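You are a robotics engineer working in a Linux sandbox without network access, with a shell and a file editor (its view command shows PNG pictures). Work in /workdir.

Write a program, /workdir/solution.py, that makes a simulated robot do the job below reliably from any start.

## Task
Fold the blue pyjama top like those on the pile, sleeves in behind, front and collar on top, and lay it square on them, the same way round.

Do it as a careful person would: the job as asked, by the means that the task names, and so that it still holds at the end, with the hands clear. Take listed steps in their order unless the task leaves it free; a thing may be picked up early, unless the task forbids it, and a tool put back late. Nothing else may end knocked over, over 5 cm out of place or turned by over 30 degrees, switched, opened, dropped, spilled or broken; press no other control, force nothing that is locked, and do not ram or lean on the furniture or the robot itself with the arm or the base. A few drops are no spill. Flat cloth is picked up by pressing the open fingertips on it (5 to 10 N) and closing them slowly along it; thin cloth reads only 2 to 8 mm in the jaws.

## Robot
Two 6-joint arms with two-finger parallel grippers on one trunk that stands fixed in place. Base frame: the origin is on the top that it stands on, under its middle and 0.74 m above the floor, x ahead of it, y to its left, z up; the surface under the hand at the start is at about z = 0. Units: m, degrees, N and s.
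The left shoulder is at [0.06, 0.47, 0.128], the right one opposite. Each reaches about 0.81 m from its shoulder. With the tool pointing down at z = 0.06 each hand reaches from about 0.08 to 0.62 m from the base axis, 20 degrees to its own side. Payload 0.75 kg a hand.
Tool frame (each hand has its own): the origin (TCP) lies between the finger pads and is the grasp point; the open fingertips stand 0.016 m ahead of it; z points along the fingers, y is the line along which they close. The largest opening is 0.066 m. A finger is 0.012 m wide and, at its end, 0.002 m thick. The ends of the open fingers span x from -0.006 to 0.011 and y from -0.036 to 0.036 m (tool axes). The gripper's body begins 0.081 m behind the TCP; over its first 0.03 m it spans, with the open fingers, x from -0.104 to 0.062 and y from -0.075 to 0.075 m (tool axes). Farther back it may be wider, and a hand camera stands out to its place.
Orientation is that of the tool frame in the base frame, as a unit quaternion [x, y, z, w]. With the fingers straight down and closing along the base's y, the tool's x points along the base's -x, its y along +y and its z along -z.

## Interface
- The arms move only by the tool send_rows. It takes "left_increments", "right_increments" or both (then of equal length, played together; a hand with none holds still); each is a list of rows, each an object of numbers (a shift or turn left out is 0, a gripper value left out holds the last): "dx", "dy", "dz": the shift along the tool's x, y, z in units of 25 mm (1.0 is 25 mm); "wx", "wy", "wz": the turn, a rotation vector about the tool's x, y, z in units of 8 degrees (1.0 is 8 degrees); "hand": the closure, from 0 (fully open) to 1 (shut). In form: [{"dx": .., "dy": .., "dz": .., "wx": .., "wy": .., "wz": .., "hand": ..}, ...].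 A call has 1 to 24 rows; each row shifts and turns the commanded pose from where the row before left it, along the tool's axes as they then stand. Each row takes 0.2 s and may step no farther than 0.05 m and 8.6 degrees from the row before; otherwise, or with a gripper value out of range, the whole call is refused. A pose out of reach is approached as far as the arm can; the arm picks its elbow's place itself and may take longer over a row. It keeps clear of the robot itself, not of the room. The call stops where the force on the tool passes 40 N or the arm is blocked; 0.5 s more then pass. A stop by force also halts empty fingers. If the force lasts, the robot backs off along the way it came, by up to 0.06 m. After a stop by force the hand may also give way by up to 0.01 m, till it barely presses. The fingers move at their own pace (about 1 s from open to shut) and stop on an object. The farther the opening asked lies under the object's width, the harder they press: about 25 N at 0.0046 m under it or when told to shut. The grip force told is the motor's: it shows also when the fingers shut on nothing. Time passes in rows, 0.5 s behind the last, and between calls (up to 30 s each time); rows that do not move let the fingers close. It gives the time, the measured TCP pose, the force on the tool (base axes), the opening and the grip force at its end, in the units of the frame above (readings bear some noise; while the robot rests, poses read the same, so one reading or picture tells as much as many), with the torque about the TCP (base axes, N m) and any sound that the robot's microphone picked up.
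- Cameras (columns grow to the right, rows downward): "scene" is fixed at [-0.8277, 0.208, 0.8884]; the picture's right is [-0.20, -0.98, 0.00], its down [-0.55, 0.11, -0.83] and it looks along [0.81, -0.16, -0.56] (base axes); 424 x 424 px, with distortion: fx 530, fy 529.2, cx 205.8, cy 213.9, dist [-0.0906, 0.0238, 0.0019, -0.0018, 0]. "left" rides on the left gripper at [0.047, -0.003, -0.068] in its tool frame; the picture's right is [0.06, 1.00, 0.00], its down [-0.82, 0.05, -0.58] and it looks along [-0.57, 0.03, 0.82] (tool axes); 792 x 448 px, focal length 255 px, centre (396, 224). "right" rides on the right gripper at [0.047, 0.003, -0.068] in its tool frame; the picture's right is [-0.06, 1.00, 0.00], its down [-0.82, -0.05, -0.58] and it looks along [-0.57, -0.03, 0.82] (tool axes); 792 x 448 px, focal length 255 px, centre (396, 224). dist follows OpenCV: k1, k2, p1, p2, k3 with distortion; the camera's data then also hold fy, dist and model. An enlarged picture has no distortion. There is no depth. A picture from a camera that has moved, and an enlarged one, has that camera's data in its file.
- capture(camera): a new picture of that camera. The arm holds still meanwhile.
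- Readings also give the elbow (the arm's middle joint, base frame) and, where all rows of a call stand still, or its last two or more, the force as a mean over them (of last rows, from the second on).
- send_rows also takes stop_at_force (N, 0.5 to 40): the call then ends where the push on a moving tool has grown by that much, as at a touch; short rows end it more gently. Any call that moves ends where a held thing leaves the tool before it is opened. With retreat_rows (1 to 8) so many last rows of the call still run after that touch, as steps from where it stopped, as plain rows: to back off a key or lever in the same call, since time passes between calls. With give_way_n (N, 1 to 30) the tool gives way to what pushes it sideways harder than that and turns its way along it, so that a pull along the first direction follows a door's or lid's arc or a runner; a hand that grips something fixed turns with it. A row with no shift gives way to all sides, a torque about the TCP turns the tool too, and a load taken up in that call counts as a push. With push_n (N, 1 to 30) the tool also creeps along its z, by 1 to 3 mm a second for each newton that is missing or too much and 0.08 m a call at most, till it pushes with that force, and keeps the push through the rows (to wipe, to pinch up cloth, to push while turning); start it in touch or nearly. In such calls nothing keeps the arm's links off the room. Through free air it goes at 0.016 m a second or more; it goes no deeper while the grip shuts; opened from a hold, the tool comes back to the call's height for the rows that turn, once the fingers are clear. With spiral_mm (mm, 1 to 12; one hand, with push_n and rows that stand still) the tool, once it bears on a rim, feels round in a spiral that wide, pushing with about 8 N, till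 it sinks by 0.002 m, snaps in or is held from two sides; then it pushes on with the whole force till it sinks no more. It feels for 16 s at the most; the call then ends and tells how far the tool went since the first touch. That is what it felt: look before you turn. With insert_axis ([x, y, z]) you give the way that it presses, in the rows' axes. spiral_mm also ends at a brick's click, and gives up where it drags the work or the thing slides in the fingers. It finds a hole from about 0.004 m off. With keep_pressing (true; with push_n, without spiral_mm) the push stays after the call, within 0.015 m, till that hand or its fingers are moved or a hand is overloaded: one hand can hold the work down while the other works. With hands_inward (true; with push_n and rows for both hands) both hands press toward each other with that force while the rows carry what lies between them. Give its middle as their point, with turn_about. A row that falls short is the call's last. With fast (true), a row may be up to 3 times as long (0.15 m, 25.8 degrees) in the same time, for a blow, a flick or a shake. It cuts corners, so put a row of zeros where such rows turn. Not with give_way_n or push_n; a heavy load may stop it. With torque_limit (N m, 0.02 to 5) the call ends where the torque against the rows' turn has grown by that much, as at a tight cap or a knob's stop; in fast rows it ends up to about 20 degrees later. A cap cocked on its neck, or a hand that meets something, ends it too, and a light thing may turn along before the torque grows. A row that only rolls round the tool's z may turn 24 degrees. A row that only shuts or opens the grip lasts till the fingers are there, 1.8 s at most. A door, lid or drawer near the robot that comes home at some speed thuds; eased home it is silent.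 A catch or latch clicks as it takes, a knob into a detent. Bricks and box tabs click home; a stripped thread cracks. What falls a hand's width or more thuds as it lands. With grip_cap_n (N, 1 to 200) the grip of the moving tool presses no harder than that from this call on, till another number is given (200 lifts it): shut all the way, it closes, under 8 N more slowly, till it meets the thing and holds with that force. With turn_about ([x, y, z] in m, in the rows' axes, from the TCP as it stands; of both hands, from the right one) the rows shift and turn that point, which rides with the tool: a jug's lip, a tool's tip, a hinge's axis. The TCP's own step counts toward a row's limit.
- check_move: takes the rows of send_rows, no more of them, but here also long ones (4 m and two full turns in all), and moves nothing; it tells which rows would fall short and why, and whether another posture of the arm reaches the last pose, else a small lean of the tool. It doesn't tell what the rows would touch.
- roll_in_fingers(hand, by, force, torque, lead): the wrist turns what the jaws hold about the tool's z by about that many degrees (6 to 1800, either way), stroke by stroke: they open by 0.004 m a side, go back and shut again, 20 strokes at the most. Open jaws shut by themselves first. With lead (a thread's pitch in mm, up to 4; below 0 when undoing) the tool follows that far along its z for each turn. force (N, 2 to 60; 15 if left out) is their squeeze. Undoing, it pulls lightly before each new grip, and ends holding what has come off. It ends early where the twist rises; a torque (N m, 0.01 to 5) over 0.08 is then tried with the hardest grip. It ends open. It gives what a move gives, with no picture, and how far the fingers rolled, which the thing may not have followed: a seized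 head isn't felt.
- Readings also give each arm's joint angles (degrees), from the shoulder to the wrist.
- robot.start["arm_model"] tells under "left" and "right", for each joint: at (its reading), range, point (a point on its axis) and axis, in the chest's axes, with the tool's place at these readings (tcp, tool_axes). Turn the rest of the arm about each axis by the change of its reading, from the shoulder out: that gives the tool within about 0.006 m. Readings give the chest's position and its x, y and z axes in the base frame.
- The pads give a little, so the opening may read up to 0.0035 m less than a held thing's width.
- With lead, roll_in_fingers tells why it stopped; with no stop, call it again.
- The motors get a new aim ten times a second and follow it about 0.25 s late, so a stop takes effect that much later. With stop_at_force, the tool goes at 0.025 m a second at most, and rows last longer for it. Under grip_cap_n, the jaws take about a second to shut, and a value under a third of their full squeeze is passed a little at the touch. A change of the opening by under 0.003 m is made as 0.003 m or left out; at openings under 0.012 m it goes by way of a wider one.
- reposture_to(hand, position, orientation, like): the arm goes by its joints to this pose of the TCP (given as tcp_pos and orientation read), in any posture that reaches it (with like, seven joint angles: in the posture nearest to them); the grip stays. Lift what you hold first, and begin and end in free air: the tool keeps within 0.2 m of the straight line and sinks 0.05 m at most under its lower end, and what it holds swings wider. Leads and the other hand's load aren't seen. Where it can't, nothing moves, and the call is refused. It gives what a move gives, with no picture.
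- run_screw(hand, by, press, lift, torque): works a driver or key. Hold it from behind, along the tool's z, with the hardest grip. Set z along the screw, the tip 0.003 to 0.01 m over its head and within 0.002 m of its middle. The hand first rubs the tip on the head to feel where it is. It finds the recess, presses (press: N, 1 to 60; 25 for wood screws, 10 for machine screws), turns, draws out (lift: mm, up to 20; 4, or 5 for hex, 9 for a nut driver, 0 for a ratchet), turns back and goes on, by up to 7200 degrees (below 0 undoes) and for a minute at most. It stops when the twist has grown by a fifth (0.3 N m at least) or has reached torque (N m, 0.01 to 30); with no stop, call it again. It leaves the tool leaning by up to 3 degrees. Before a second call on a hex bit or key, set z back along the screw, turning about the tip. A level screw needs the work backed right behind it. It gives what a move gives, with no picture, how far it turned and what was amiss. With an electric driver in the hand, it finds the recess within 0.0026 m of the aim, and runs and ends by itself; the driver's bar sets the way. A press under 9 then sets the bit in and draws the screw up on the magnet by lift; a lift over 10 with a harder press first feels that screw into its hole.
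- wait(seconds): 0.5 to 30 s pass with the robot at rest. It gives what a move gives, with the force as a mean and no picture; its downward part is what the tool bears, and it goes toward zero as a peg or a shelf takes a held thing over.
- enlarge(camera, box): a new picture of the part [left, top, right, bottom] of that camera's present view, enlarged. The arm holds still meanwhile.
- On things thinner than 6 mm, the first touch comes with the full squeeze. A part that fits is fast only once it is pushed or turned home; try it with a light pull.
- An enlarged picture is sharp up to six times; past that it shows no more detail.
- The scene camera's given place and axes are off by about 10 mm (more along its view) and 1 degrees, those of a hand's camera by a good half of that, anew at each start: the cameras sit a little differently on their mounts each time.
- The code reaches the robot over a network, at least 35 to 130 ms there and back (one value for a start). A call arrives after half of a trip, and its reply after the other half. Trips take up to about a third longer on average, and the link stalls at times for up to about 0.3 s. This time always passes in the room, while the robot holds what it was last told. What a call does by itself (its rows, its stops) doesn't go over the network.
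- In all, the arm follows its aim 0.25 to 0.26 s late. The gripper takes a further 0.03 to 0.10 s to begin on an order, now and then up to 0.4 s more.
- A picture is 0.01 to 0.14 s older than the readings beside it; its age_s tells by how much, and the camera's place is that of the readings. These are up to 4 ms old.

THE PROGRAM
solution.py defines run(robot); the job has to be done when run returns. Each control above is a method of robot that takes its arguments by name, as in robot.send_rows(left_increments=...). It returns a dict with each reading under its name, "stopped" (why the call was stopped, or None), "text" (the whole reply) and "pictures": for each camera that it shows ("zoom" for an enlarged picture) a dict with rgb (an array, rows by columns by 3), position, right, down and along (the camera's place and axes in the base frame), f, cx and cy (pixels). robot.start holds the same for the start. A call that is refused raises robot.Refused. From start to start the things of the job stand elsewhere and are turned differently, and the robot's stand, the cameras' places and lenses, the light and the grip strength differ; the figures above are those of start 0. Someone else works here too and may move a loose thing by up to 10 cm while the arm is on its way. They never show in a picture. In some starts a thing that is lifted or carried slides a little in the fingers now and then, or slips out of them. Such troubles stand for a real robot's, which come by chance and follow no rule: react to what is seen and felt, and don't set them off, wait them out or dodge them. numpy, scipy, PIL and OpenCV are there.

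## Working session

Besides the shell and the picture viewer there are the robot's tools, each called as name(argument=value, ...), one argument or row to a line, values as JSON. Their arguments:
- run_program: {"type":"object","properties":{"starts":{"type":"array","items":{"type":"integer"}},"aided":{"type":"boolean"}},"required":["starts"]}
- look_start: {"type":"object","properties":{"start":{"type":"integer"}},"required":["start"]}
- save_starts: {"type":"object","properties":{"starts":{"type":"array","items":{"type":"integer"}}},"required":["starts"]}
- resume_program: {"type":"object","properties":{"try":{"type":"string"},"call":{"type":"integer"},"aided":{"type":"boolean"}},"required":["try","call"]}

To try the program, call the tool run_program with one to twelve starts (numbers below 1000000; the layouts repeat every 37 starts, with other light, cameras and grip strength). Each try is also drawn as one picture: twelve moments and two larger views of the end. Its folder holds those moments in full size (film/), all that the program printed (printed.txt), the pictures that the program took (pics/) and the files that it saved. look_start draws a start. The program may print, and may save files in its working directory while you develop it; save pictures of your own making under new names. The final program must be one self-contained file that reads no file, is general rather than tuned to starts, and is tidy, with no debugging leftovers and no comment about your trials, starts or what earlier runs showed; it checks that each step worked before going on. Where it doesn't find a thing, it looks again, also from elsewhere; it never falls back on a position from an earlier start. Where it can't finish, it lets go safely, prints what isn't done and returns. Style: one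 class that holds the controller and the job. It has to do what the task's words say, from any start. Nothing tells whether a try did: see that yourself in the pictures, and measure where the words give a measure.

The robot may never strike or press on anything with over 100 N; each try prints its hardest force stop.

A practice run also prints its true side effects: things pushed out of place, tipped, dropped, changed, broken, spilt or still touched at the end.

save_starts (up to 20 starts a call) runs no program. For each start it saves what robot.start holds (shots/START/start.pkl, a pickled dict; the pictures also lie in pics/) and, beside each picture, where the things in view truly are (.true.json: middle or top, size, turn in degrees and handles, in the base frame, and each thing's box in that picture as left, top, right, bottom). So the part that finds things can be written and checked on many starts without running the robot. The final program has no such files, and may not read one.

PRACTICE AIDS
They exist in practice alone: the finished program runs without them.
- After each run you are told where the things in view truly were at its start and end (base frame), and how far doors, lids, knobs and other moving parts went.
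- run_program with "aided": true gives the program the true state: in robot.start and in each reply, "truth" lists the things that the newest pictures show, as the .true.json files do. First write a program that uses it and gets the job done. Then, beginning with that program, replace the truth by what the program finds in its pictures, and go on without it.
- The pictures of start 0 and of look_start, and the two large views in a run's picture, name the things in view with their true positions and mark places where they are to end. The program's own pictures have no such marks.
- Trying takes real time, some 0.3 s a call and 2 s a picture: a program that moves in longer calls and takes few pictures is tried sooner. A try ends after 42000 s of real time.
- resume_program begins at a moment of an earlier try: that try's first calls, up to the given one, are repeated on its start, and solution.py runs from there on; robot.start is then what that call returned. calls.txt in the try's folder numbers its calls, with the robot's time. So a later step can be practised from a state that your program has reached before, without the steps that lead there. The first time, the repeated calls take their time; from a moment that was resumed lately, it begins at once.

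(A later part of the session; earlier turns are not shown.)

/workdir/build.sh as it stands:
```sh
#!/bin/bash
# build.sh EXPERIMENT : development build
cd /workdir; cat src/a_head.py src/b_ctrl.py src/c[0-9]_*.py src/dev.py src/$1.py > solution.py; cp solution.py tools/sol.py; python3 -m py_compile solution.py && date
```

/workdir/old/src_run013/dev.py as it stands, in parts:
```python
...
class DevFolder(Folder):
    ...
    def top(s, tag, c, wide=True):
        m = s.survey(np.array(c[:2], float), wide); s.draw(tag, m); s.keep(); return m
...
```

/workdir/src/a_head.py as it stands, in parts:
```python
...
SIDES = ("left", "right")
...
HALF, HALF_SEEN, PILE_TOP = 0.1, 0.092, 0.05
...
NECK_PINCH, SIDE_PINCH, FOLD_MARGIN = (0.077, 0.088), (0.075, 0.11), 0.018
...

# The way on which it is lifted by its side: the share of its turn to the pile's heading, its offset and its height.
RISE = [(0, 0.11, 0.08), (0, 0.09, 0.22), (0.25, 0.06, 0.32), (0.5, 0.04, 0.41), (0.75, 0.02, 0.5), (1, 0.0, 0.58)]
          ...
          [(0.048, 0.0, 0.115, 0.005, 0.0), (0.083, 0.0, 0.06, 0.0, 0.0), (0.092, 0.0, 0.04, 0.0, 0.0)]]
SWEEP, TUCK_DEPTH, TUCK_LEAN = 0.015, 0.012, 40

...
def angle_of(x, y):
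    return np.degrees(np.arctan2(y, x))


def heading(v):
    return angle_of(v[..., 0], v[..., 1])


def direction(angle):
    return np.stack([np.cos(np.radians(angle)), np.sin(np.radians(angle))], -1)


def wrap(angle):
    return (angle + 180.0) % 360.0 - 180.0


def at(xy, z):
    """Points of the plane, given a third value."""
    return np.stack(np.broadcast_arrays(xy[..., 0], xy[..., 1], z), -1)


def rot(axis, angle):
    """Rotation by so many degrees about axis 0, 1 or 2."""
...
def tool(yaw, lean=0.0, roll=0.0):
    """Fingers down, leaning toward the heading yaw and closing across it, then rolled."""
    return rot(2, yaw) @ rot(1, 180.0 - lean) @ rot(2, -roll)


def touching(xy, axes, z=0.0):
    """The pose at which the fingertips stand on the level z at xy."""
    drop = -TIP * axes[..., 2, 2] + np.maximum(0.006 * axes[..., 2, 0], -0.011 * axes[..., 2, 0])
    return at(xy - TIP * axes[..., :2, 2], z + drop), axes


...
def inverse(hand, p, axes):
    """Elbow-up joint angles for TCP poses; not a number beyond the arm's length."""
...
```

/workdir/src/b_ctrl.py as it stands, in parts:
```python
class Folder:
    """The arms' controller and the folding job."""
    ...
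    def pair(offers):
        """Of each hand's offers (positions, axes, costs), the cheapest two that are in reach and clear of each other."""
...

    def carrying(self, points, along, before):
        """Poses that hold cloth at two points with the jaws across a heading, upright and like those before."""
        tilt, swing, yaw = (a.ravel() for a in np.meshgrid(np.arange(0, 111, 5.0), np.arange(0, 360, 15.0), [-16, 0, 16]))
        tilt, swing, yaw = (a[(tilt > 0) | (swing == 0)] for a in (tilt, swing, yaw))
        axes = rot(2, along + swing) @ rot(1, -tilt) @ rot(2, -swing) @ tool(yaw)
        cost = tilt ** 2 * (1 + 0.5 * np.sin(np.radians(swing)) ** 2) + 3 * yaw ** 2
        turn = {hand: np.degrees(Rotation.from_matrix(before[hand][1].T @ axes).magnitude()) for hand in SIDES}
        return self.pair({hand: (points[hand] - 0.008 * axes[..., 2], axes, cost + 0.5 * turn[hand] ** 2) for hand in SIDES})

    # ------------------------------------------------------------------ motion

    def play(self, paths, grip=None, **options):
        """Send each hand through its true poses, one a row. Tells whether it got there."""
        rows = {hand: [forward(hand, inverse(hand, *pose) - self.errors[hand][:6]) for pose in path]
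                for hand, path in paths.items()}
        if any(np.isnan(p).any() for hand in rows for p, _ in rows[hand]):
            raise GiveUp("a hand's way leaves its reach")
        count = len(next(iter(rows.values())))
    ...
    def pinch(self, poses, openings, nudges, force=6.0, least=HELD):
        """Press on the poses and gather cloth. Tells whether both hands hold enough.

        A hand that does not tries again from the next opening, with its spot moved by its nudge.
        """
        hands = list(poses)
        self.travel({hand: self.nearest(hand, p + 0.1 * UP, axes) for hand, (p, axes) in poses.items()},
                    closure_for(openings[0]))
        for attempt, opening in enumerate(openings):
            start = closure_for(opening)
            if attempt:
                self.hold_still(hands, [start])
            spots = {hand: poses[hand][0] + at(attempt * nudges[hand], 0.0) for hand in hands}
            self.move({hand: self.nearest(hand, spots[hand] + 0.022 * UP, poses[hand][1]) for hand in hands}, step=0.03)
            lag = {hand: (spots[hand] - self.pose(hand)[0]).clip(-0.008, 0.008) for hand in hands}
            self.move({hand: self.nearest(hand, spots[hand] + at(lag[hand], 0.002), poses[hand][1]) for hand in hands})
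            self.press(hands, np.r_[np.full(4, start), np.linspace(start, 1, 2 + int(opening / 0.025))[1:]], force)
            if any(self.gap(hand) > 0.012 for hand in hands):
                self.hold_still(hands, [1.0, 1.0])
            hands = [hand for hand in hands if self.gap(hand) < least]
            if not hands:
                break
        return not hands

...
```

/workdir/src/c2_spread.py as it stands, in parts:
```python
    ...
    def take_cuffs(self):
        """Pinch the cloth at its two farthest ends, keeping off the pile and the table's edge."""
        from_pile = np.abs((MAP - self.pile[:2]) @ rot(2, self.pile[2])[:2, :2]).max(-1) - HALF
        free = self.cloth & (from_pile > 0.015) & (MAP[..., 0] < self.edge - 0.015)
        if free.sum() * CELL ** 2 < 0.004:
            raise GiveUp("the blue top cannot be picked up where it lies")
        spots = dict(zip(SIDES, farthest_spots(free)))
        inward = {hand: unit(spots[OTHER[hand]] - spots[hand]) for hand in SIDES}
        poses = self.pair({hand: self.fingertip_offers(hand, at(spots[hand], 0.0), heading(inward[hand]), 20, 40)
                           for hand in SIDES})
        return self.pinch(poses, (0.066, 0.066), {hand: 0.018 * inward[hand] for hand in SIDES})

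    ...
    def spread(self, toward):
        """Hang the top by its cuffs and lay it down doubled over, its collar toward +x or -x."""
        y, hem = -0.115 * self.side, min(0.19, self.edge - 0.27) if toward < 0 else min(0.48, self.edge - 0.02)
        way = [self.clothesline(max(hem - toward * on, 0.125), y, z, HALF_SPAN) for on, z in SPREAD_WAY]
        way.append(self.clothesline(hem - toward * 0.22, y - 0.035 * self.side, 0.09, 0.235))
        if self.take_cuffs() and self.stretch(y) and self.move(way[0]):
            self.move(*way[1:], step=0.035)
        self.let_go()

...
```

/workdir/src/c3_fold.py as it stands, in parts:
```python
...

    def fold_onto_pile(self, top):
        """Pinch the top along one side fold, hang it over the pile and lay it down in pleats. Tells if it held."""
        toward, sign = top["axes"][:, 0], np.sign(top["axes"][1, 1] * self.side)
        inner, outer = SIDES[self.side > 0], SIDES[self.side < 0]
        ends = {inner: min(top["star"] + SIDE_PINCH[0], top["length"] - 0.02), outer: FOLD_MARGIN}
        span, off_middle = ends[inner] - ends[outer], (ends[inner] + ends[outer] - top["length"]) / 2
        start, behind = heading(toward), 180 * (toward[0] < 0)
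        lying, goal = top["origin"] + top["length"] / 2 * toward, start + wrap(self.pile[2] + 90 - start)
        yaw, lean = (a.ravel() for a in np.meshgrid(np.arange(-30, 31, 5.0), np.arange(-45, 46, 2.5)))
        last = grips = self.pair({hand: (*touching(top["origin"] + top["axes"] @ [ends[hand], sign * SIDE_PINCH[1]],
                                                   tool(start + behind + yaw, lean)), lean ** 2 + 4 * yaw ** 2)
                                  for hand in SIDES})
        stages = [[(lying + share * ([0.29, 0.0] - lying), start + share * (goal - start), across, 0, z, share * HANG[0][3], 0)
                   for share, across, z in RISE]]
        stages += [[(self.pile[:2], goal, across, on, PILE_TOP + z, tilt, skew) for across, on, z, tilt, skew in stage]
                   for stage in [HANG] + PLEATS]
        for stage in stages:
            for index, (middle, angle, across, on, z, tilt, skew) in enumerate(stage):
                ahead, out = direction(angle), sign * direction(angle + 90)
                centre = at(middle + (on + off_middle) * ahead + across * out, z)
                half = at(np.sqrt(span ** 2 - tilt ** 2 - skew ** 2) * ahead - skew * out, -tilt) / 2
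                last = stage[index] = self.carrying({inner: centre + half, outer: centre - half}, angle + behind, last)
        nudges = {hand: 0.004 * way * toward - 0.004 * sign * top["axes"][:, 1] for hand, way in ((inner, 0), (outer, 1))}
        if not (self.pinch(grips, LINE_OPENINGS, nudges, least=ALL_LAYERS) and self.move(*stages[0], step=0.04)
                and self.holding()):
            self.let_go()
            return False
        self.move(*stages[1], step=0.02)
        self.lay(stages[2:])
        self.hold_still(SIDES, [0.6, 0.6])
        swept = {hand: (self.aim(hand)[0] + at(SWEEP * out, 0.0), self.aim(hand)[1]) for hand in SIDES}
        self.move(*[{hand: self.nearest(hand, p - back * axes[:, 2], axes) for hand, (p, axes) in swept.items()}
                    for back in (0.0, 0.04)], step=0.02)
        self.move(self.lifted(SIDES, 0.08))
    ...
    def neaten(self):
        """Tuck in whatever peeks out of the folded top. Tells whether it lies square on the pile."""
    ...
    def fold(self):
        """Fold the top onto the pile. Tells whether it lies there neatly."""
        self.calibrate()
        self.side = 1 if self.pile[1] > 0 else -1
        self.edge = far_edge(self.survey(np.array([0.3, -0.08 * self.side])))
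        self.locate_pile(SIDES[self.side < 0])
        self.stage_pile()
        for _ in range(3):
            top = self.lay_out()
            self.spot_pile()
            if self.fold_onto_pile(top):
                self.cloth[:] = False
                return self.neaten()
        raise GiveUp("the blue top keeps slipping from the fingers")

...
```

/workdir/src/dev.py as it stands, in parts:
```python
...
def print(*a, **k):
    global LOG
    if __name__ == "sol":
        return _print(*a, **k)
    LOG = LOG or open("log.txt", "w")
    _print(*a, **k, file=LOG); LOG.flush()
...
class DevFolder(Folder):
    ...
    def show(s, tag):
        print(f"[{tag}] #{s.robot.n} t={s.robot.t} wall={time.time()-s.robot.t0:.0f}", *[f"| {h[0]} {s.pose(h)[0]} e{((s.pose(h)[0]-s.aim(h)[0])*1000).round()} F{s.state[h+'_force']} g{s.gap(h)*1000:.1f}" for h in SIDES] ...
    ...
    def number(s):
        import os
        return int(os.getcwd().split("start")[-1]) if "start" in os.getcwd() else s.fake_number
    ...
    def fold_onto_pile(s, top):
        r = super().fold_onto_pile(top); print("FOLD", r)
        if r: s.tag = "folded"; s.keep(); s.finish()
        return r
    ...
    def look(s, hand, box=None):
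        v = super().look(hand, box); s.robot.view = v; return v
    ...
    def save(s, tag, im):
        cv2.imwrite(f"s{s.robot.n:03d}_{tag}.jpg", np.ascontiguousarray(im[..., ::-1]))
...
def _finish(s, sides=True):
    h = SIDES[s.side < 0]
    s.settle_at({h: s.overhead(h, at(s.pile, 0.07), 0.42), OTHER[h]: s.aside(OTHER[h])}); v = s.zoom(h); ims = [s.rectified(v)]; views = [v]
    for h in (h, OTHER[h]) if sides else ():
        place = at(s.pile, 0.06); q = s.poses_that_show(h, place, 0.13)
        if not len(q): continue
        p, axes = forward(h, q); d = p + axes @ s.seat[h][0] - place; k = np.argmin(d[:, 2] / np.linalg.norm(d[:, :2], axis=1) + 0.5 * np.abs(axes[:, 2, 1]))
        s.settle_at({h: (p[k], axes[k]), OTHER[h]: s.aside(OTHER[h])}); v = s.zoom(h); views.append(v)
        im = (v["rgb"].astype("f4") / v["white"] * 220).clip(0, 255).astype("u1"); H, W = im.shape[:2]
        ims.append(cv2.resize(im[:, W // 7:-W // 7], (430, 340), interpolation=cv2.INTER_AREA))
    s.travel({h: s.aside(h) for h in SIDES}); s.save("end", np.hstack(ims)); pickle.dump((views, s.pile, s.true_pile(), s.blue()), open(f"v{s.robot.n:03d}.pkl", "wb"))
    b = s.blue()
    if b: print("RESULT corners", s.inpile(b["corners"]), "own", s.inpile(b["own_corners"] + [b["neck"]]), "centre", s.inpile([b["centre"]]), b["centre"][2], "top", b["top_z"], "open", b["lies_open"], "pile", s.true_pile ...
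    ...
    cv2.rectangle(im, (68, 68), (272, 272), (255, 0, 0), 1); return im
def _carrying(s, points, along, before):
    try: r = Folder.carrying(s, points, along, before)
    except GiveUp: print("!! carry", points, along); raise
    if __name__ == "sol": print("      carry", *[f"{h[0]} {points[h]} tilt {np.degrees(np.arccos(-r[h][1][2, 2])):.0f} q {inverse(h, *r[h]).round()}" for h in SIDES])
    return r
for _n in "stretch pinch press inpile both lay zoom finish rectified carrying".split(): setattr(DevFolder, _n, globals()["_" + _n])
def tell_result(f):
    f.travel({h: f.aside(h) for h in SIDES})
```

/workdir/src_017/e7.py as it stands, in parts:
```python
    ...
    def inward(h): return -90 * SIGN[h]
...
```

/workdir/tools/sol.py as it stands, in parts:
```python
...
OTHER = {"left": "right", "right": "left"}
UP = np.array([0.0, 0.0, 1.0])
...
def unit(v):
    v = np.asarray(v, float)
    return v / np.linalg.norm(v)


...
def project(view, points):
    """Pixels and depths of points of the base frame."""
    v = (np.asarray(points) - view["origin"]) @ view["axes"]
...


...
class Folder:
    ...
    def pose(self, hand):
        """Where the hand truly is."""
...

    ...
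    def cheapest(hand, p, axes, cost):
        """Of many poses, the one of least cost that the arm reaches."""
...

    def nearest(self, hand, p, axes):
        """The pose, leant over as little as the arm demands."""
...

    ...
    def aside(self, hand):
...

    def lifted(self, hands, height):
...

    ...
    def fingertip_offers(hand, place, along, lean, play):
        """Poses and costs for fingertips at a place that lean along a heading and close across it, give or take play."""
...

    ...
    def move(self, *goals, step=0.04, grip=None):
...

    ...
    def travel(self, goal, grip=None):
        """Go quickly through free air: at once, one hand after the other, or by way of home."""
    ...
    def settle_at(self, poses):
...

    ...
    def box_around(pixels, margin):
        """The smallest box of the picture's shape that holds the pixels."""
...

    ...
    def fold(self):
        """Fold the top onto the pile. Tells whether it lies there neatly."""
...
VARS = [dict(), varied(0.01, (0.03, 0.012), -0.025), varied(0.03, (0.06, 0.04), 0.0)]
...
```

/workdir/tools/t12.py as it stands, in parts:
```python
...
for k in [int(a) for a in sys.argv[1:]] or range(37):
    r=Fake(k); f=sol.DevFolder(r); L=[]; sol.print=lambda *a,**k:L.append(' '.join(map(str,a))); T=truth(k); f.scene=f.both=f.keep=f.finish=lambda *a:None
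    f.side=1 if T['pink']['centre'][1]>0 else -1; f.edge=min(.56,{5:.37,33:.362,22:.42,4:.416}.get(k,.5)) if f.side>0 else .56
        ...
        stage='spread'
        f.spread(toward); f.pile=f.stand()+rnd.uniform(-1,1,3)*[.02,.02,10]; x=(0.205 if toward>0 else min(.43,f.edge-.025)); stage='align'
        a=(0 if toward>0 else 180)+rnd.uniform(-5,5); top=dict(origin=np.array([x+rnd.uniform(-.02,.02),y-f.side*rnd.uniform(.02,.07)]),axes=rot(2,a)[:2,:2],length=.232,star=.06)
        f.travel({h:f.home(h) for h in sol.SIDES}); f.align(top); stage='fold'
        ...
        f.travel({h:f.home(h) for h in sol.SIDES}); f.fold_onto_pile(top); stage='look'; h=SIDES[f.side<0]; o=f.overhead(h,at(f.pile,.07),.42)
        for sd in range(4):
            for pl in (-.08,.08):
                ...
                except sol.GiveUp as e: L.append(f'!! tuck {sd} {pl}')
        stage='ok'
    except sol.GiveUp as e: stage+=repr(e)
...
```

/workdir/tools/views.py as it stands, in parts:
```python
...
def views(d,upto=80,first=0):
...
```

View /workdir/v/a.png

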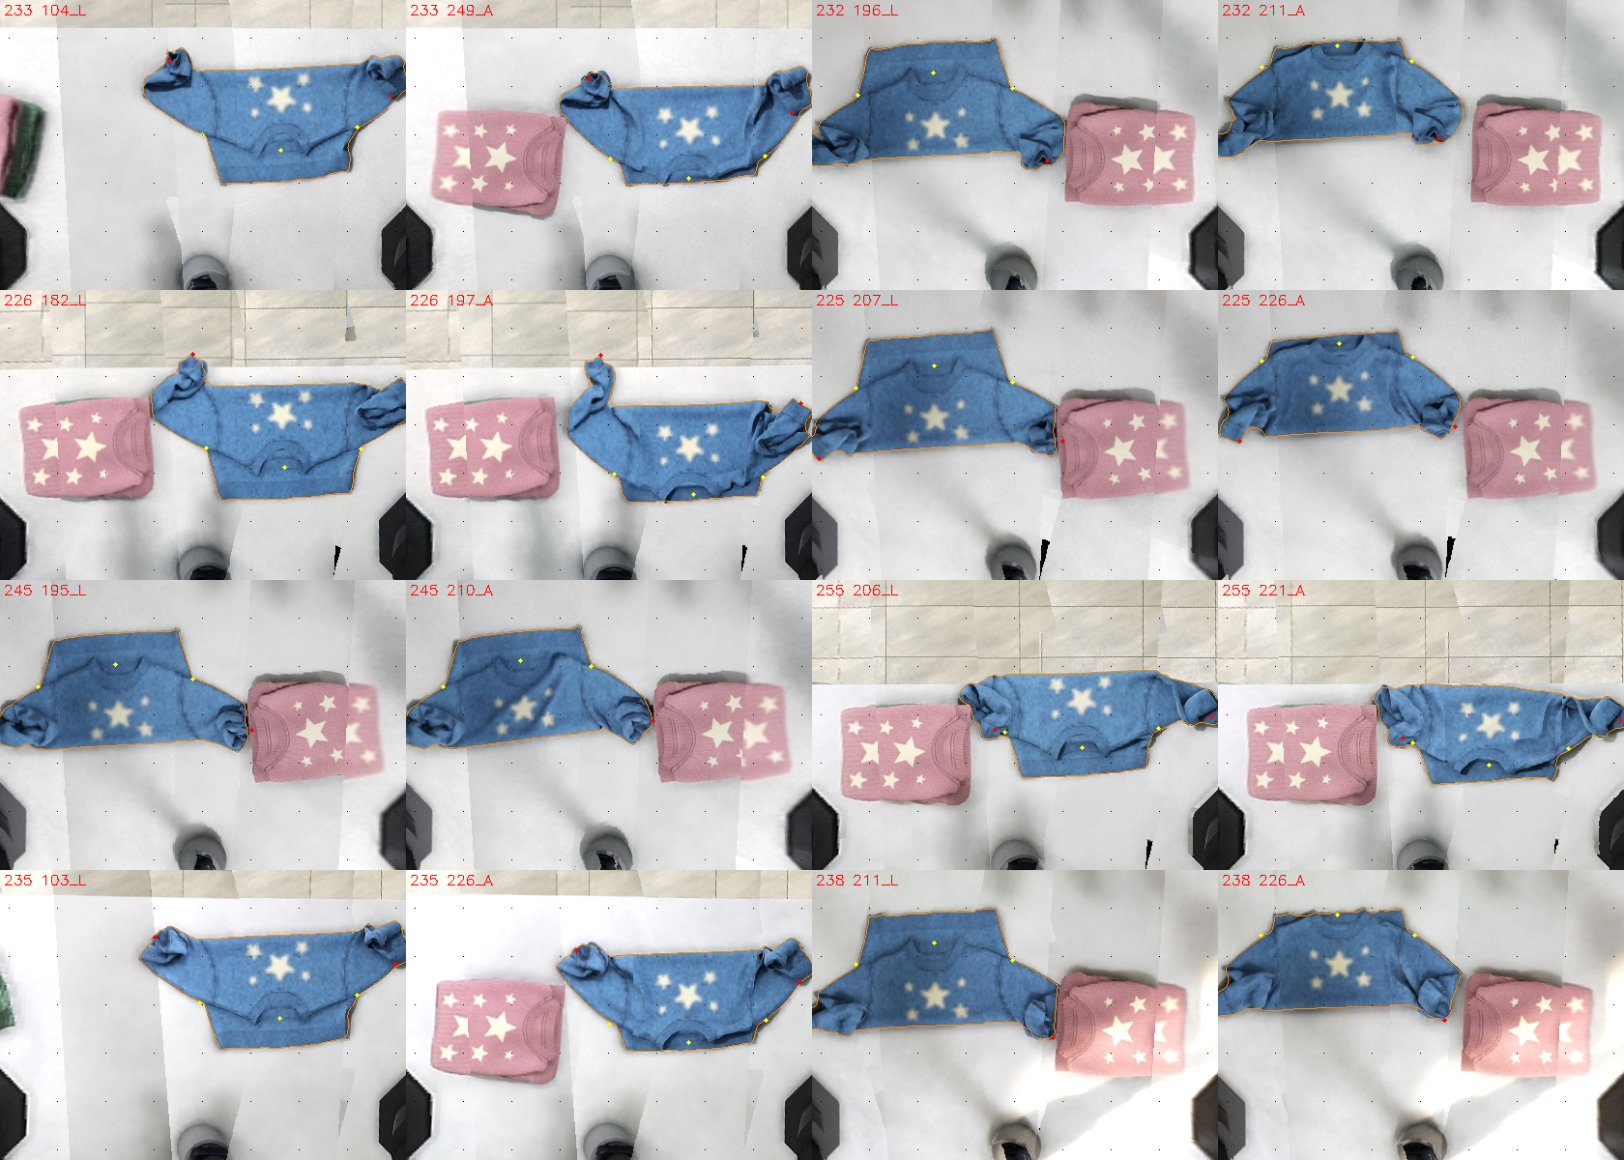

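```bash
cd /workdir && cp -r src src_022 && python3 - <<'EOF'
s=open('src/b_ctrl.py').read()
old=s[s.index('    def carrying('):s.index('    # ------------------------------------------------------------------ motion')]
new='''    def carrying(self, holds, before):
        """Poses that hold cloth at points, like those before. Each hand is to lean along a heading by a given angle.

        Leaning otherwise twists the cloth in its plane, so a hand short of reach rather cants to the side.
        """
        lean, cant, yaw = (a.ravel() for a in np.meshgrid(np.arange(-30, 91, 5.0), np.arange(-80, 81, 5.0), [-14, 0, 14]))
        offers = {}
        for hand, (point, along, wanted, weight) in holds.items():
            axes = rot(2, along + yaw) @ rot(0, cant) @ tool(0, lean)
            turn = np.degrees(Rotation.from_matrix(before[hand][1].T @ axes).magnitude())
            cost = weight * (lean - wanted) ** 2 + 0.5 * cant ** 2 + 4 * yaw ** 2 + 0.4 * turn ** 2
            offers[hand] = (point - 0.008 * axes[..., 2], axes, cost)
        return self.pair(offers)

'''
s=s.replace(old,new)
s=s.replace("2 + int(opening / 0.025))[1:]]","2 + int(opening / 0.018))[1:]]")
open('src/b_ctrl.py','w').write(s)

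s=open('src/c3_fold.py').read()
old=s[s.index('    def fold_onto_pile('):s.index('        nudges = {hand: 0.004 * way')]
new='''    def fold_onto_pile(self, top):
        """Pinch the top along one side fold, hang it over the pile and lay it down in pleats. Tells if it held."""
        toward, sign = top["axes"][:, 0], np.sign(top["axes"][1, 1] * self.side)
        inner, outer = SIDES[self.side > 0], SIDES[self.side < 0]
        ends = {inner: min(top["star"] + SIDE_PINCH[0], top["length"] - 0.02), outer: FOLD_MARGIN}
        span, off_middle = ends[inner] - ends[outer], (ends[inner] + ends[outer] - top["length"]) / 2
        start, facing = heading(toward), {inner: 180, outer: 0}
        lying, goal = top["origin"] + top["length"] / 2 * toward, start + wrap(self.pile[2] + 90 - start)
        yaw, lean = (a.ravel() for a in np.meshgrid(np.arange(-30, 31, 5.0), np.arange(-45, 46, 2.5)))
        last = grips = self.pair({hand: (*touching(top["origin"] + top["axes"] @ [ends[hand], sign * SIDE_PINCH[1]],
                                                   tool(start + facing[hand] + yaw, lean)),
                                         0.3 * (lean - SIDE_LEAN) ** 2 + 4 * yaw ** 2) for hand in SIDES})
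        leans = {hand: np.degrees(np.arcsin(grips[hand][1][:2, 2] @ direction(start + facing[hand]))) for hand in SIDES}
        stages = [[(lying + moved * (self.pile[:2] - lying), start + turned * (goal - start), across, 0, z, 0, 0)
                   for moved, turned, across, z in RISE]]
        stages += [[(self.pile[:2], goal, across, on, PILE_TOP + z, tilt, skew) for across, on, z, tilt, skew in stage]
                   for stage in [HANG] + PLEATS]
        for stage in stages:
            for index, (middle, angle, across, on, z, tilt, skew) in enumerate(stage):
                ahead, out = direction(angle), sign * direction(angle + 90)
                centre = at(middle + (on + off_middle) * ahead + across * out, z)
                half = at(np.sqrt(span ** 2 - tilt ** 2 - skew ** 2) * ahead - skew * out, -tilt) / 2
                flare = FLARE * (z > 0.2)
                last = stage[index] = self.carrying({inner: (centre + half, angle + 180, leans[inner], 1.0),
                                                     outer: (centre - half, angle, leans[outer] - flare, 4.0)}, last)
'''
s=s.replace(old,new)
s=s.replace("                return self.neaten()","                return self.neaten()")
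open('src/c3_fold.py','w').write(s)

s=open('src/a_head.py').read()
old=s[s.index('# The way on which it is lifted by its side'):s.index('SWEEP, TUCK')]
new='''# The way on which it is lifted by its side: the shares of its way and of its turn to the pile, its offset and its height.
RISE = [(0, 0, 0.11, 0.08), (0.05, 0, 0.11, 0.2), (0.25, 0.25, 0.08, 0.28), (0.45, 0.5, 0.05, 0.36), (0.62, 0.8, 0.02, 0.44)]

# The way on which it is laid on the pile in pleats: across the pile, toward its collar, above its top, and how much
# higher and farther across than the collar's end the folded end is held.
HANG = [(0.0, 0.09, 0.48, 0.0, 0.0), (0.0, 0.06, 0.52, 0.0, 0.0)]
PLEATS = [[(0.02, 0.06, 0.5, 0.0, 0.0), (0.09, 0.06, 0.415, 0.0, 0.0)],
          [(-0.04, 0.035, 0.29, 0.0, -0.005), (-0.132, 0.02, 0.215, 0.01, -0.015)],
          [(-0.1, 0.014, 0.205, 0.01, -0.012), (-0.022, 0.008, 0.175, 0.006, -0.006)],
          [(0.048, 0.004, 0.115, 0.0, 0.0), (0.083, 0.004, 0.06, 0.0, 0.0), (0.092, 0.004, 0.04, 0.0, 0.0)]]
SIDE_LEAN, FLARE = 35, 10
'''
s=s.replace(old,new); open('src/a_head.py','w').write(s)

s=open('src/c2_spread.py').read()
s=s.replace("{hand: 0.018 * inward[hand] for hand in SIDES})","{hand: 0.018 * inward[hand] for hand in SIDES}, 3.5)")
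s=s.replace("min(0.19, self.edge - 0.27)","min(0.16, self.edge - 0.27)")
open('src/c2_spread.py','w').write(s)

s=open('src/dev.py').read()
old=s[s.index('def _carrying('):s.index('for _n in "stretch')]
new='''def _carrying(s, holds, before):
    try: r = Folder.carrying(s, holds, before)
    except GiveUp: print("!! carry", holds); raise
    def ang(h):
        z = rot(2, -holds[h][1]) @ r[h][1][:, 2]; return f"lean {np.degrees(np.arcsin(z[0])):3.0f}/{holds[h][2]:3.0f} cant {angle_of(-z[2], z[1]):3.0f}"
    print("      carry", *[f"{h[0]} {holds[h][0]} {ang(h)} q {inverse(h, *r[h]).round()}" for h in SIDES])
    return r
'''
s=s.replace(old,new); open('src/dev.py','w').write(s)
s=open('tools/t12.py').read()
s=s.replace("x=(0.205 if toward>0 else min(.43,f.edge-.025))","x=(0.25 if toward>0 else min(.41,f.edge-.0))").replace("y-f.side*rnd.uniform(.02,.07)","y-f.side*rnd.uniform(.035,.06)")
s=s.replace("for sd in range(4):","for sd in range(0):")
open('tools/t12.py','w').write(s)
EOF
./build.sh e16; V=1 python3 tools/t12.py 1 3 5 | grep -E "carry|ok|!!|Give" | cut -c1-200
```

```text
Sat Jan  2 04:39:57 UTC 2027
      carry l [ 0.344 -0.055  0.08 ] lean -15/-15 cant   5 q [  66.   47.   44.  -13.   79. -108.] r [ 0.199 -0.066  0.08 ] lean  35/ 35 cant  -0 q [ 87.  15. 105. -40.  61. 103.]
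      carry l [ 0.344 -0.035  0.2  ] lean -15/-15 cant  15 q [  64.   33.   48.   -9.   80. -110.] r [ 0.199 -0.046  0.2  ] lean  35/ 35 cant  -0 q [ 87.  11.  86. -35.  80.  89.]
      carry l [0.31  0.034 0.28 ] lean -25/-25 cant  10 q [ 70.  26.  46. -26.  99. -89.] r [ 0.178 -0.025  0.28 ] lean  40/ 35 cant   0 q [ 91.   6.  80. -37.  78.  69.]
      carry l [0.291 0.099 0.36 ] lean -20/-25 cant  20 q [ 70.  14.  49. -27. 106. -73.] r [ 0.186 -0.001  0.36 ] lean  35/ 35 cant   0 q [ 84.  10.  57. -22.  85.  37.]
      carry l [0.278 0.157 0.44 ] lean -20/-25 cant  35 q [ 75.  10.  41. -45. 116. -56.] r [0.222 0.023 0.44 ] lean  50/ 35 cant   0 q [74.  9. 49. -5. 72.  6.]
      carry l [0.259 0.215 0.53 ] lean -20/-25 cant  60 q [ 86.   5.  41. -76. 117. -48.] r [0.242 0.071 0.53 ] lean  75/ 35 cant -10 q [ 67.  14.  39.  16.  53. -24.]
      carry l [0.263 0.245 0.57 ] lean -20/-25 cant  70 q [ 87.  -0.  47. -84. 111. -48.] r [0.245 0.101 0.57 ] lean  90/ 35 cant 178 q [ 66.  20.  33.  26.  40. -26.]
      carry l [0.243 0.247 0.55 ] lean -20/-25 cant  65 q [ 90.  -2.  49. -82. 116. -46.] r [0.225 0.103 0.55 ] lean  85/ 35 cant  -5 q [ 69.  17.  38.  20.  42. -21.]
      carry l [0.174 0.256 0.465] lean  -3/-25 cant  56 q [106. -20.  80. -65. 116. -30.] r [0.156 0.112 0.465] lean  65/ 35 cant  -5 q [81. 17. 42. -0. 56. -5.]
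      carry l [0.308 0.264 0.34 ] lean -25/-25 cant  25 q [ 61.  -5.  80. -36. 109. -42.] r [0.286 0.121 0.34 ] lean  50/ 35 cant -10 q [ 67.  28.  42.   7.  60. -21.]
      carry l [0.407 0.267 0.27 ] lean -25/-25 cant  10 q [ 43.  12.  69. -27. 105. -57.] r [0.374 0.126 0.26 ] lean  50/ 35 cant -10 q [ 58.  35.  45.  16.  52. -33.]
      carry l [0.374 0.277 0.26 ] lean -25/-25 cant   5 q [ 44.   8.  76. -24. 106. -57.] r [0.344 0.135 0.25 ] lean  45/ 35 cant -15 q [ 64.  35.  44.   4.  54. -26.]
      carry l [0.294 0.293 0.228] lean -25/-25 cant   0 q [ 50.  -3.  95. -19. 104. -49.] r [0.271 0.15  0.222] lean  40/ 35 cant  -5 q [ 70.  36.  45.   5.  59. -16.]
      carry l [0.223 0.306 0.165] lean -15/-15 cant  -0 q [ 54. -16. 119. -10.  88. -41.] r [0.205 0.162 0.165] lean  35/ 35 cant  -0 q [76. 38. 51.  5. 56. -8.]
      carry l [0.188 0.311 0.11 ] lean -15/-15 cant  -0 q [ 60. -17. 131.  -9.  78. -34.] r [0.17  0.167 0.11 ] lean  35/ 35 cant  -0 q [80. 38. 62.  3. 46. -5.]
      carry l [0.179 0.312 0.09 ] lean -15/-15 cant  -0 q [ 62. -16. 134.  -9.  74. -32.] r [0.161 0.168 0.09 ] lean  35/ 35 cant  -0 q [81. 39. 64.  2. 43. -3.]
1 1 ok [  0.26    0.223 172.883] t 80 cpu 4 [] []
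      carry l [0.445 0.038 0.08 ] lean  -5/ -2 cant   5 q [  48.   45.   48.    0.   81. -136.] r [0.301 0.05  0.08 ] lean  35/ 35 cant   0 q [ 77.  43.  58. -36.  77.  89.]
      carry l [0.439 0.02  0.2  ] lean -15/ -2 cant  15 q [  50.   34.   46.   -0.   79. -133.] r [0.295 0.032 0.2  ] lean  35/ 35 cant   0 q [ 77.  37.  46. -35.  91.  79.]
      carry l [0.448 0.007 0.28 ] lean  -5/ -2 cant  35 q [  47.   30.   43.    9.   73. -112.] r [ 0.311 -0.04   0.28 ] lean  25/ 25 cant   0 q [ 67.  17.  60. -18.  86.  46.]
      carry l [ 0.418 -0.003  0.36 ] lean   5/ -2 cant  45 q [ 53.  23.  41.   1.  70. -86.] r [ 0.313 -0.103  0.36 ] lean  25/ 25 cant  -0 q [58.  6. 59. -6. 91. 14.]
      carry l [ 0.357 -0.018  0.44 ] lean  15/ -2 cant  60 q [ 69.  17.  44. -32.  66. -50.] r [ 0.312 -0.156  0.44 ] lean  30/ 25 cant  -0 q [ 45.   4.  45.  14. 104. -21.]
      carry l [ 0.27  -0.056  0.53 ] lean  44/ -2 cant  78 q [ 81.  15.  43. -48.  54. -45.] r [ 0.273 -0.201  0.53 ] lean  30/ 25 cant -35 q [ 56.  -7.  42.  -7. 100. -49.]
      carry l [ 0.271 -0.086  0.57 ] lean  70/ -2 cant  80 q [ 69.  19.  31.   0.  43. -81.] r [ 0.273 -0.231  0.57 ] lean  30/ 25 cant -50 q [ 60. -13.  46. -18.  93. -56.]
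      carry l [ 0.291 -0.085  0.55 ] lean  60/ -2 cant  80 q [ 72.  19.  35. -18.  42. -67.] r [ 0.293 -0.23   0.55 ] lean  25/ 25 cant -45 q [ 56.  -9.  42. -16.  98. -55.]
      carry l [ 0.361 -0.084  0.465] lean  43/ -2 cant  72 q [ 69.  23.  42. -36.  46. -50.] r [ 0.363 -0.229  0.465] lean  25/ 25 cant -25 q [ 34.  -1.  48.   9. 100. -59.]
      carry l [ 0.234 -0.111  0.34 ] lean  30/ -2 cant  50 q [ 86.  28.  44. -42.  70. -17.] r [ 0.231 -0.256  0.34 ] lean  25/ 25 cant -10 q [ 42. -29.  98.  13.  87. -49.]
      carry l [ 0.147 -0.128  0.26 ] lean  30/ -2 cant  20 q [ 87.  31.  45. -17.  73.  -7.] r [ 0.135 -0.272  0.27 ] lean  25/ 25 cant  -5 q [ 61. -44. 120.   8.  80. -30.]
      carry l [ 0.178 -0.134  0.25 ] lean  30/ -2 cant  20 q [ 84.  33.  44. -15.  71. -10.] r [ 0.168 -0.278  0.26 ] lean  25/ 25 cant  -0 q [ 43. -39. 120.  18.  83. -47.]
      carry l [ 0.253 -0.138  0.222] lean  30/ -2 cant  20 q [ 76.  37.  42. -11.  67. -18.] r [ 0.249 -0.283  0.228] lean  25/ 25 cant  -0 q [ 27. -27. 118.  23.  78. -66.]
      carry l [ 0.32  -0.141  0.165] lean  30/ -2 cant  20 q [ 69.  42.  43.  -7.  60. -24.] r [ 0.322 -0.286  0.165] lean  35/ 35 cant   0 q [ 14. -13. 123.  37.  67. -91.]
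      carry l [ 0.355 -0.14   0.11 ] lean  25/ -2 cant  25 q [ 68.  49.  41. -14.  58. -23.] r [ 0.357 -0.285  0.11 ] lean  35/ 35 cant   0 q [  12.   -3.  123.   41.   60. -100.]
      carry l [ 0.364 -0.14   0.09 ] lean  25/ -2 cant  25 q [ 67.  50.  42. -14.  55. -23.] r [ 0.366 -0.285  0.09 ] lean  35/ 35 cant   0 q [  12.    1.  123.   42.   57. -103.]
3 -1 ok [ 0.273 -0.209  0.992] t 78 cpu 3 [] []
      carry l [ 0.306 -0.05   0.08 ] lean   0/  0 cant   5 q [  64.   46.   44.    2.   85. -117.] r [ 0.161 -0.048  0.08 ] lean  35/ 35 cant   0 q [ 92.  20.  98. -38.  69. 109.]
      carry l [ 0.307 -0.031  0.2  ] lean   0/  0 cant  15 q [  61.   34.   45.    7.   88. -119.] r [ 0.162 -0.03   0.2  ] lean  35/ 35 cant   0 q [ 92.  17.  79. -35.  87.  95.]
      carry l [0.276 0.039 0.28 ] lean -10/-10 cant  10 q [ 68.  20.  52. -10.  98. -93.] r [ 0.141 -0.013  0.28 ] lean  35/ 35 cant  -0 q [ 94.  11.  71. -33.  87.  72.]
      carry l [0.258 0.102 0.36 ] lean -10/-10 cant  15 q [ 69.  11.  49. -16. 108. -73.] r [0.152 0.004 0.36 ] lean  35/ 35 cant   0 q [ 89.  11.  55. -25.  88.  42.]
      carry l [0.247 0.158 0.44 ] lean  -5/-10 cant  30 q [ 74.   3.  46. -29. 113. -52.] r [0.194 0.022 0.44 ] lean  45/ 35 cant   5 q [75. 12. 42. -1. 81.  8.]
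      carry l [0.243 0.209 0.53 ] lean  -5/-10 cant  55 q [ 87.   1.  41. -65. 115. -46.] r [0.233 0.064 0.53 ] lean  75/ 35 cant  -5 q [ 65.  13.  41.  23.  54. -25.]
      carry l [0.245 0.238 0.57 ] lean  -5/-10 cant  65 q [ 91.  -4.  45. -75. 110. -48.] r [0.235 0.094 0.57 ] lean  90/ 35 cant 178 q [ 66.  17.  38.  33.  40. -26.]
      carry l [0.225 0.24  0.55 ] lean  -5/-10 cant  60 q [ 94.  -5.  47. -72. 115. -45.] r [0.215 0.095 0.55 ] lean  85/ 35 cant   0 q [ 69.  15.  42.  27.  42. -22.]
      carry l [0.155 0.245 0.465] lean   5/-10 cant  50 q [108. -19.  76. -58. 116. -20.] r [0.145 0.1   0.465] lean  65/ 35 cant  -0 q [79. 13. 48.  7. 55. -7.]
      carry l [0.289 0.26  0.34 ] lean -10/-10 cant  20 q [ 57. -11.  81. -23. 104. -42.] r [0.274 0.116 0.34 ] lean  50/ 35 cant  -5 q [ 66.  26.  43.  14.  62. -24.]
      carry l [0.387 0.268 0.27 ] lean -10/-10 cant  10 q [ 39.   3.  78. -14.  97. -56.] r [0.362 0.126 0.26 ] lean  50/ 35 cant  -5 q [ 57.  36.  43.  23.  56. -36.]
      carry l [0.354 0.277 0.26 ] lean -10/-10 cant   5 q [ 40.  -0.  84. -11.  99. -55.] r [0.332 0.134 0.25 ] lean  45/ 35 cant -10 q [ 63.  35.  44.  12.  56. -30.]
      carry l [0.273 0.289 0.228] lean -10/-10 cant  -0 q [ 46. -11. 101.  -7.  96. -48.] r [0.257 0.145 0.222] lean  40/ 35 cant  -5 q [ 70.  33.  50.   8.  57. -20.]
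      carry l [0.201 0.298 0.165] lean   0/  0 cant  -0 q [ 51. -25. 125.   0.  80. -43.] r [0.191 0.153 0.165] lean  35/ 35 cant  -5 q [ 78.  34.  58.   1.  53. -10.]
      carry l [0.166 0.3   0.11 ] lean   0/  0 cant  -0 q [ 58. -27. 137.   0.  69. -36.] r [0.156 0.155 0.11 ] lean  35/ 35 cant  -5 q [82. 34. 67. -2. 43. -5.]
      carry l [0.157 0.301 0.09 ] lean   0/  0 cant  -0 q [ 60. -26. 141.   0.  65. -34.] r [0.147 0.156 0.09 ] lean  35/ 35 cant  -5 q [83. 35. 70. -4. 40. -3.]
5 1 ok [  0.243   0.217 176.064] t 78 cpu 3 [] []
```

```bash
cd /workdir && python3 - <<'EOF'
s=open('src/dev.py').read()
old=s[s.index("    for h in (h, OTHER[h]) if sides else ():"):s.index('    s.travel({h: s.aside(h) for h in SIDES}); s.save("end"')]
new='''    for h, k in ((h, -1), (OTHER[h], 1)) if sides else ():
        d = direction(s.pile[2] + 90) * k
        try: pose = s.nearest(h, at(s.pile[:2] + 0.25 * d, 0.085), tool(heading(-d), 10))
        except GiveUp: continue
        s.settle_at({h: s.nearest(h, pose[0] + 0.12 * UP, pose[1]), OTHER[h]: s.aside(OTHER[h])}); s.move({h: pose}); v = s.look(h)
        px = project(v, np.vstack([at(s.pile[:2] + 0.16 * direction(s.pile[2] + np.arange(45, 360, 90)), z) for z in (0.02, 0.1)]))[0]
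        v = s.look(h, s.box_around(px, 0)); views.append(v); s.move(s.lifted([h], 0.12))
        g = np.stack(np.meshgrid(np.arange(-260, 260), -np.arange(-170, 170)), -1) * 0.00058; c = at(s.pile[:2], 0.055); fw = unit(c - v["origin"]); rt = unit(np.cross(fw, UP))
        px = project(v, c + g[..., :1] * rt + g[..., 1:] * np.cross(rt, fw))[0].astype("f4")
        ims.append((cv2.remap(v["rgb"].astype("f4") / v["white"], px, None, cv2.INTER_LINEAR) * 220).clip(0, 255).astype("u1"))
'''
s=s.replace(old,new)
s=s.replace('''        r = super().fold_onto_pile(top); print("FOLD", r)''','''        r = super().fold_onto_pile(top); print("FOLD", r)''')
s=s[:s.index('def tell_result')]
open('src/dev.py','w').write(s)
open('src/e17.py','w').write('''VARS = [dict(FLARE=0), dict(FLARE=12), dict(FLARE=25)]
STARTS = [226, 223, 227, 231, 255, 263, 232, 225, 238, 262, 260, 264]
PLAN = {n: VARS[k % 3] for k, n in enumerate(STARTS)}
def pat(f):
    h = SIDES[f.side < 0]; axes = rot(2, f.pile[2])[:2, :2]
    for a, u in ((0.06, -0.075), (-0.04, -0.075), (0.075, 0.0)):
        p, R = f.cheapest(h, *f.fingertip_offers(h, at(f.pile[:2] + axes @ [a, u], 0.056), f.pile[2] + 90, 0, 10))
        f.travel({h: f.nearest(h, p + 0.07 * UP, R)}, 0.25); f.move({h: (p, R)}, step=0.03); f.show("pat"); f.move(f.lifted([h], 0.07))
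def experiment(f):
    V = PLAN.get(f.number(), {}); globals().update(V); print(V); f.tag = "heap"; f.neaten = f.outline
    f.fold()
    if f.number() % 2: pat(f); f.finish()
''')
EOF
./build.sh e17; sed -i 's/f.scene=f.both=f.keep=f.finish=lambda \*a:None/f.scene=f.both=f.keep=lambda *a:None; f.save=lambda *a:None; f.white={h:np.full(3,200,"f4") for h in SIDES}/' tools/t12.py; sed -i "s/        stage='ok'/        if hasattr(sol,'pat'): sol.pat(f)\n        stage='ok'/" tools/t12.py; for v in 0 2; do VAR=$v SEED=$v python3 tools/t12.py 0 1 3 4 5 9 10 16 33 | cut -c1-300; done
```

```text
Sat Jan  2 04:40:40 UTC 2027
0 -1 foldGiveUp('the hands cannot reach there together') [ 0.265 -0.214 -9.181] t 49 cpu 2 ["!! carry {'left': (array([ 0.285, -0.093,  0.57 ]), np.float64(260.81947047872393), np.float64(7.016709298534875e-15), 1.0), 'right': (array([ 0.262, -0.236,  0.57 ]), np.float64(80.81947047872391), np.float
1 1 ok [  0.264   0.214 180.872] t 106 cpu 4 [] []
3 -1 ok [ 0.274 -0.224  4.593] t 106 cpu 3 [] []
4 1 ok [  0.252   0.202 170.566] t 104 cpu 4 [] []
5 1 ok [  0.255   0.2   189.944] t 104 cpu 4 [] []
9 1 ok [  0.268   0.201 172.702] t 103 cpu 4 [] []
10 -1 ok [ 0.259 -0.189  8.681] t 105 cpu 4 [] []
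16 -1 ok [ 0.264 -0.211 -2.168] t 104 cpu 4 [] []
33 1 ok [  0.225   0.218 185.742] t 105 cpu 4 [] []
0 -1 ok [ 0.25  -0.213  6.285] t 105 cpu 4 [] []
1 1 ok [  0.248   0.187 175.499] t 106 cpu 4 [] []
3 -1 ok [ 0.257 -0.198 -1.544] t 103 cpu 4 [] []
4 1 ok [  0.256   0.192 176.919] t 103 cpu 4 [] []
5 1 ok [  0.243   0.222 179.418] t 106 cpu 5 [] []
9 1 ok [  0.248   0.22  183.596] t 103 cpu 5 [] []
10 -1 ok [ 0.261 -0.201  7.242] t 106 cpu 5 [] []
16 -1 ok [ 0.273 -0.205  3.85 ] t 106 cpu 4 [] []
33 1 ok [  0.226   0.187 184.039] t 103 cpu 4 [] []/workdir/tools/sol.py:1400: RuntimeWarning: invalid value encountered in arcsin
  z = rot(2, -holds[h][1]) @ r[h][1][:, 2]; return f"lean {np.degrees(np.arcsin(z[0])):3.0f}/{holds[h][2]:3.0f} cant {angle_of(-z[2], z[1]):3.0f}"
```

```bash
cd /workdir && sed -i 's/np.arange(-30, 91, 5.0), np.arange(-80, 81, 5.0), \[-14, 0, 14\]/np.arange(-40, 106, 5.0), np.arange(-100, 101, 5.0), [-14, 0, 14]/' src/b_ctrl.py && sed -i 's/HANG = \[(0.0, 0.09, 0.48, 0.0, 0.0), (0.0, 0.06, 0.52, 0.0, 0.0)\]/HANG = [(0.0, 0.1, 0.48, 0.0, 0.0), (0.0, 0.075, 0.52, 0.0, 0.0)]/; s/PLEATS = \[\[(0.02, 0.06, 0.5, 0.0, 0.0), (0.09, 0.06, 0.415, 0.0, 0.0)\]/PLEATS = [[(0.02, 0.075, 0.5, 0.0, 0.0), (0.09, 0.07, 0.415, 0.0, 0.0)]/' src/a_head.py && ./build.sh e17; (VAR=0 SEED=0 python3 tools/t12.py 0 1 3 4 5 6 9 10 12 16 18 19 33 2>&1| cut -c1-300 > /tmp/a.txt & VAR=2 SEED=5 python3 tools/t12.py 0 1 3 4 5 6 9 10 12 16 18 19 33 2>&1| cut -c1-300 > /tmp/b.txt; wait; cat /tmp/a.txt /tmp/b.txt | grep -v "ok.*\[\] \[\]")
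```

```text
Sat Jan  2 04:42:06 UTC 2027
/workdir/tools/sol.py:1400: RuntimeWarning: invalid value encountered in arcsin
  z = rot(2, -holds[h][1]) @ r[h][1][:, 2]; return f"lean {np.degrees(np.arcsin(z[0])):3.0f}/{holds[h][2]:3.0f} cant {angle_of(-z[2], z[1]):3.0f}"
```

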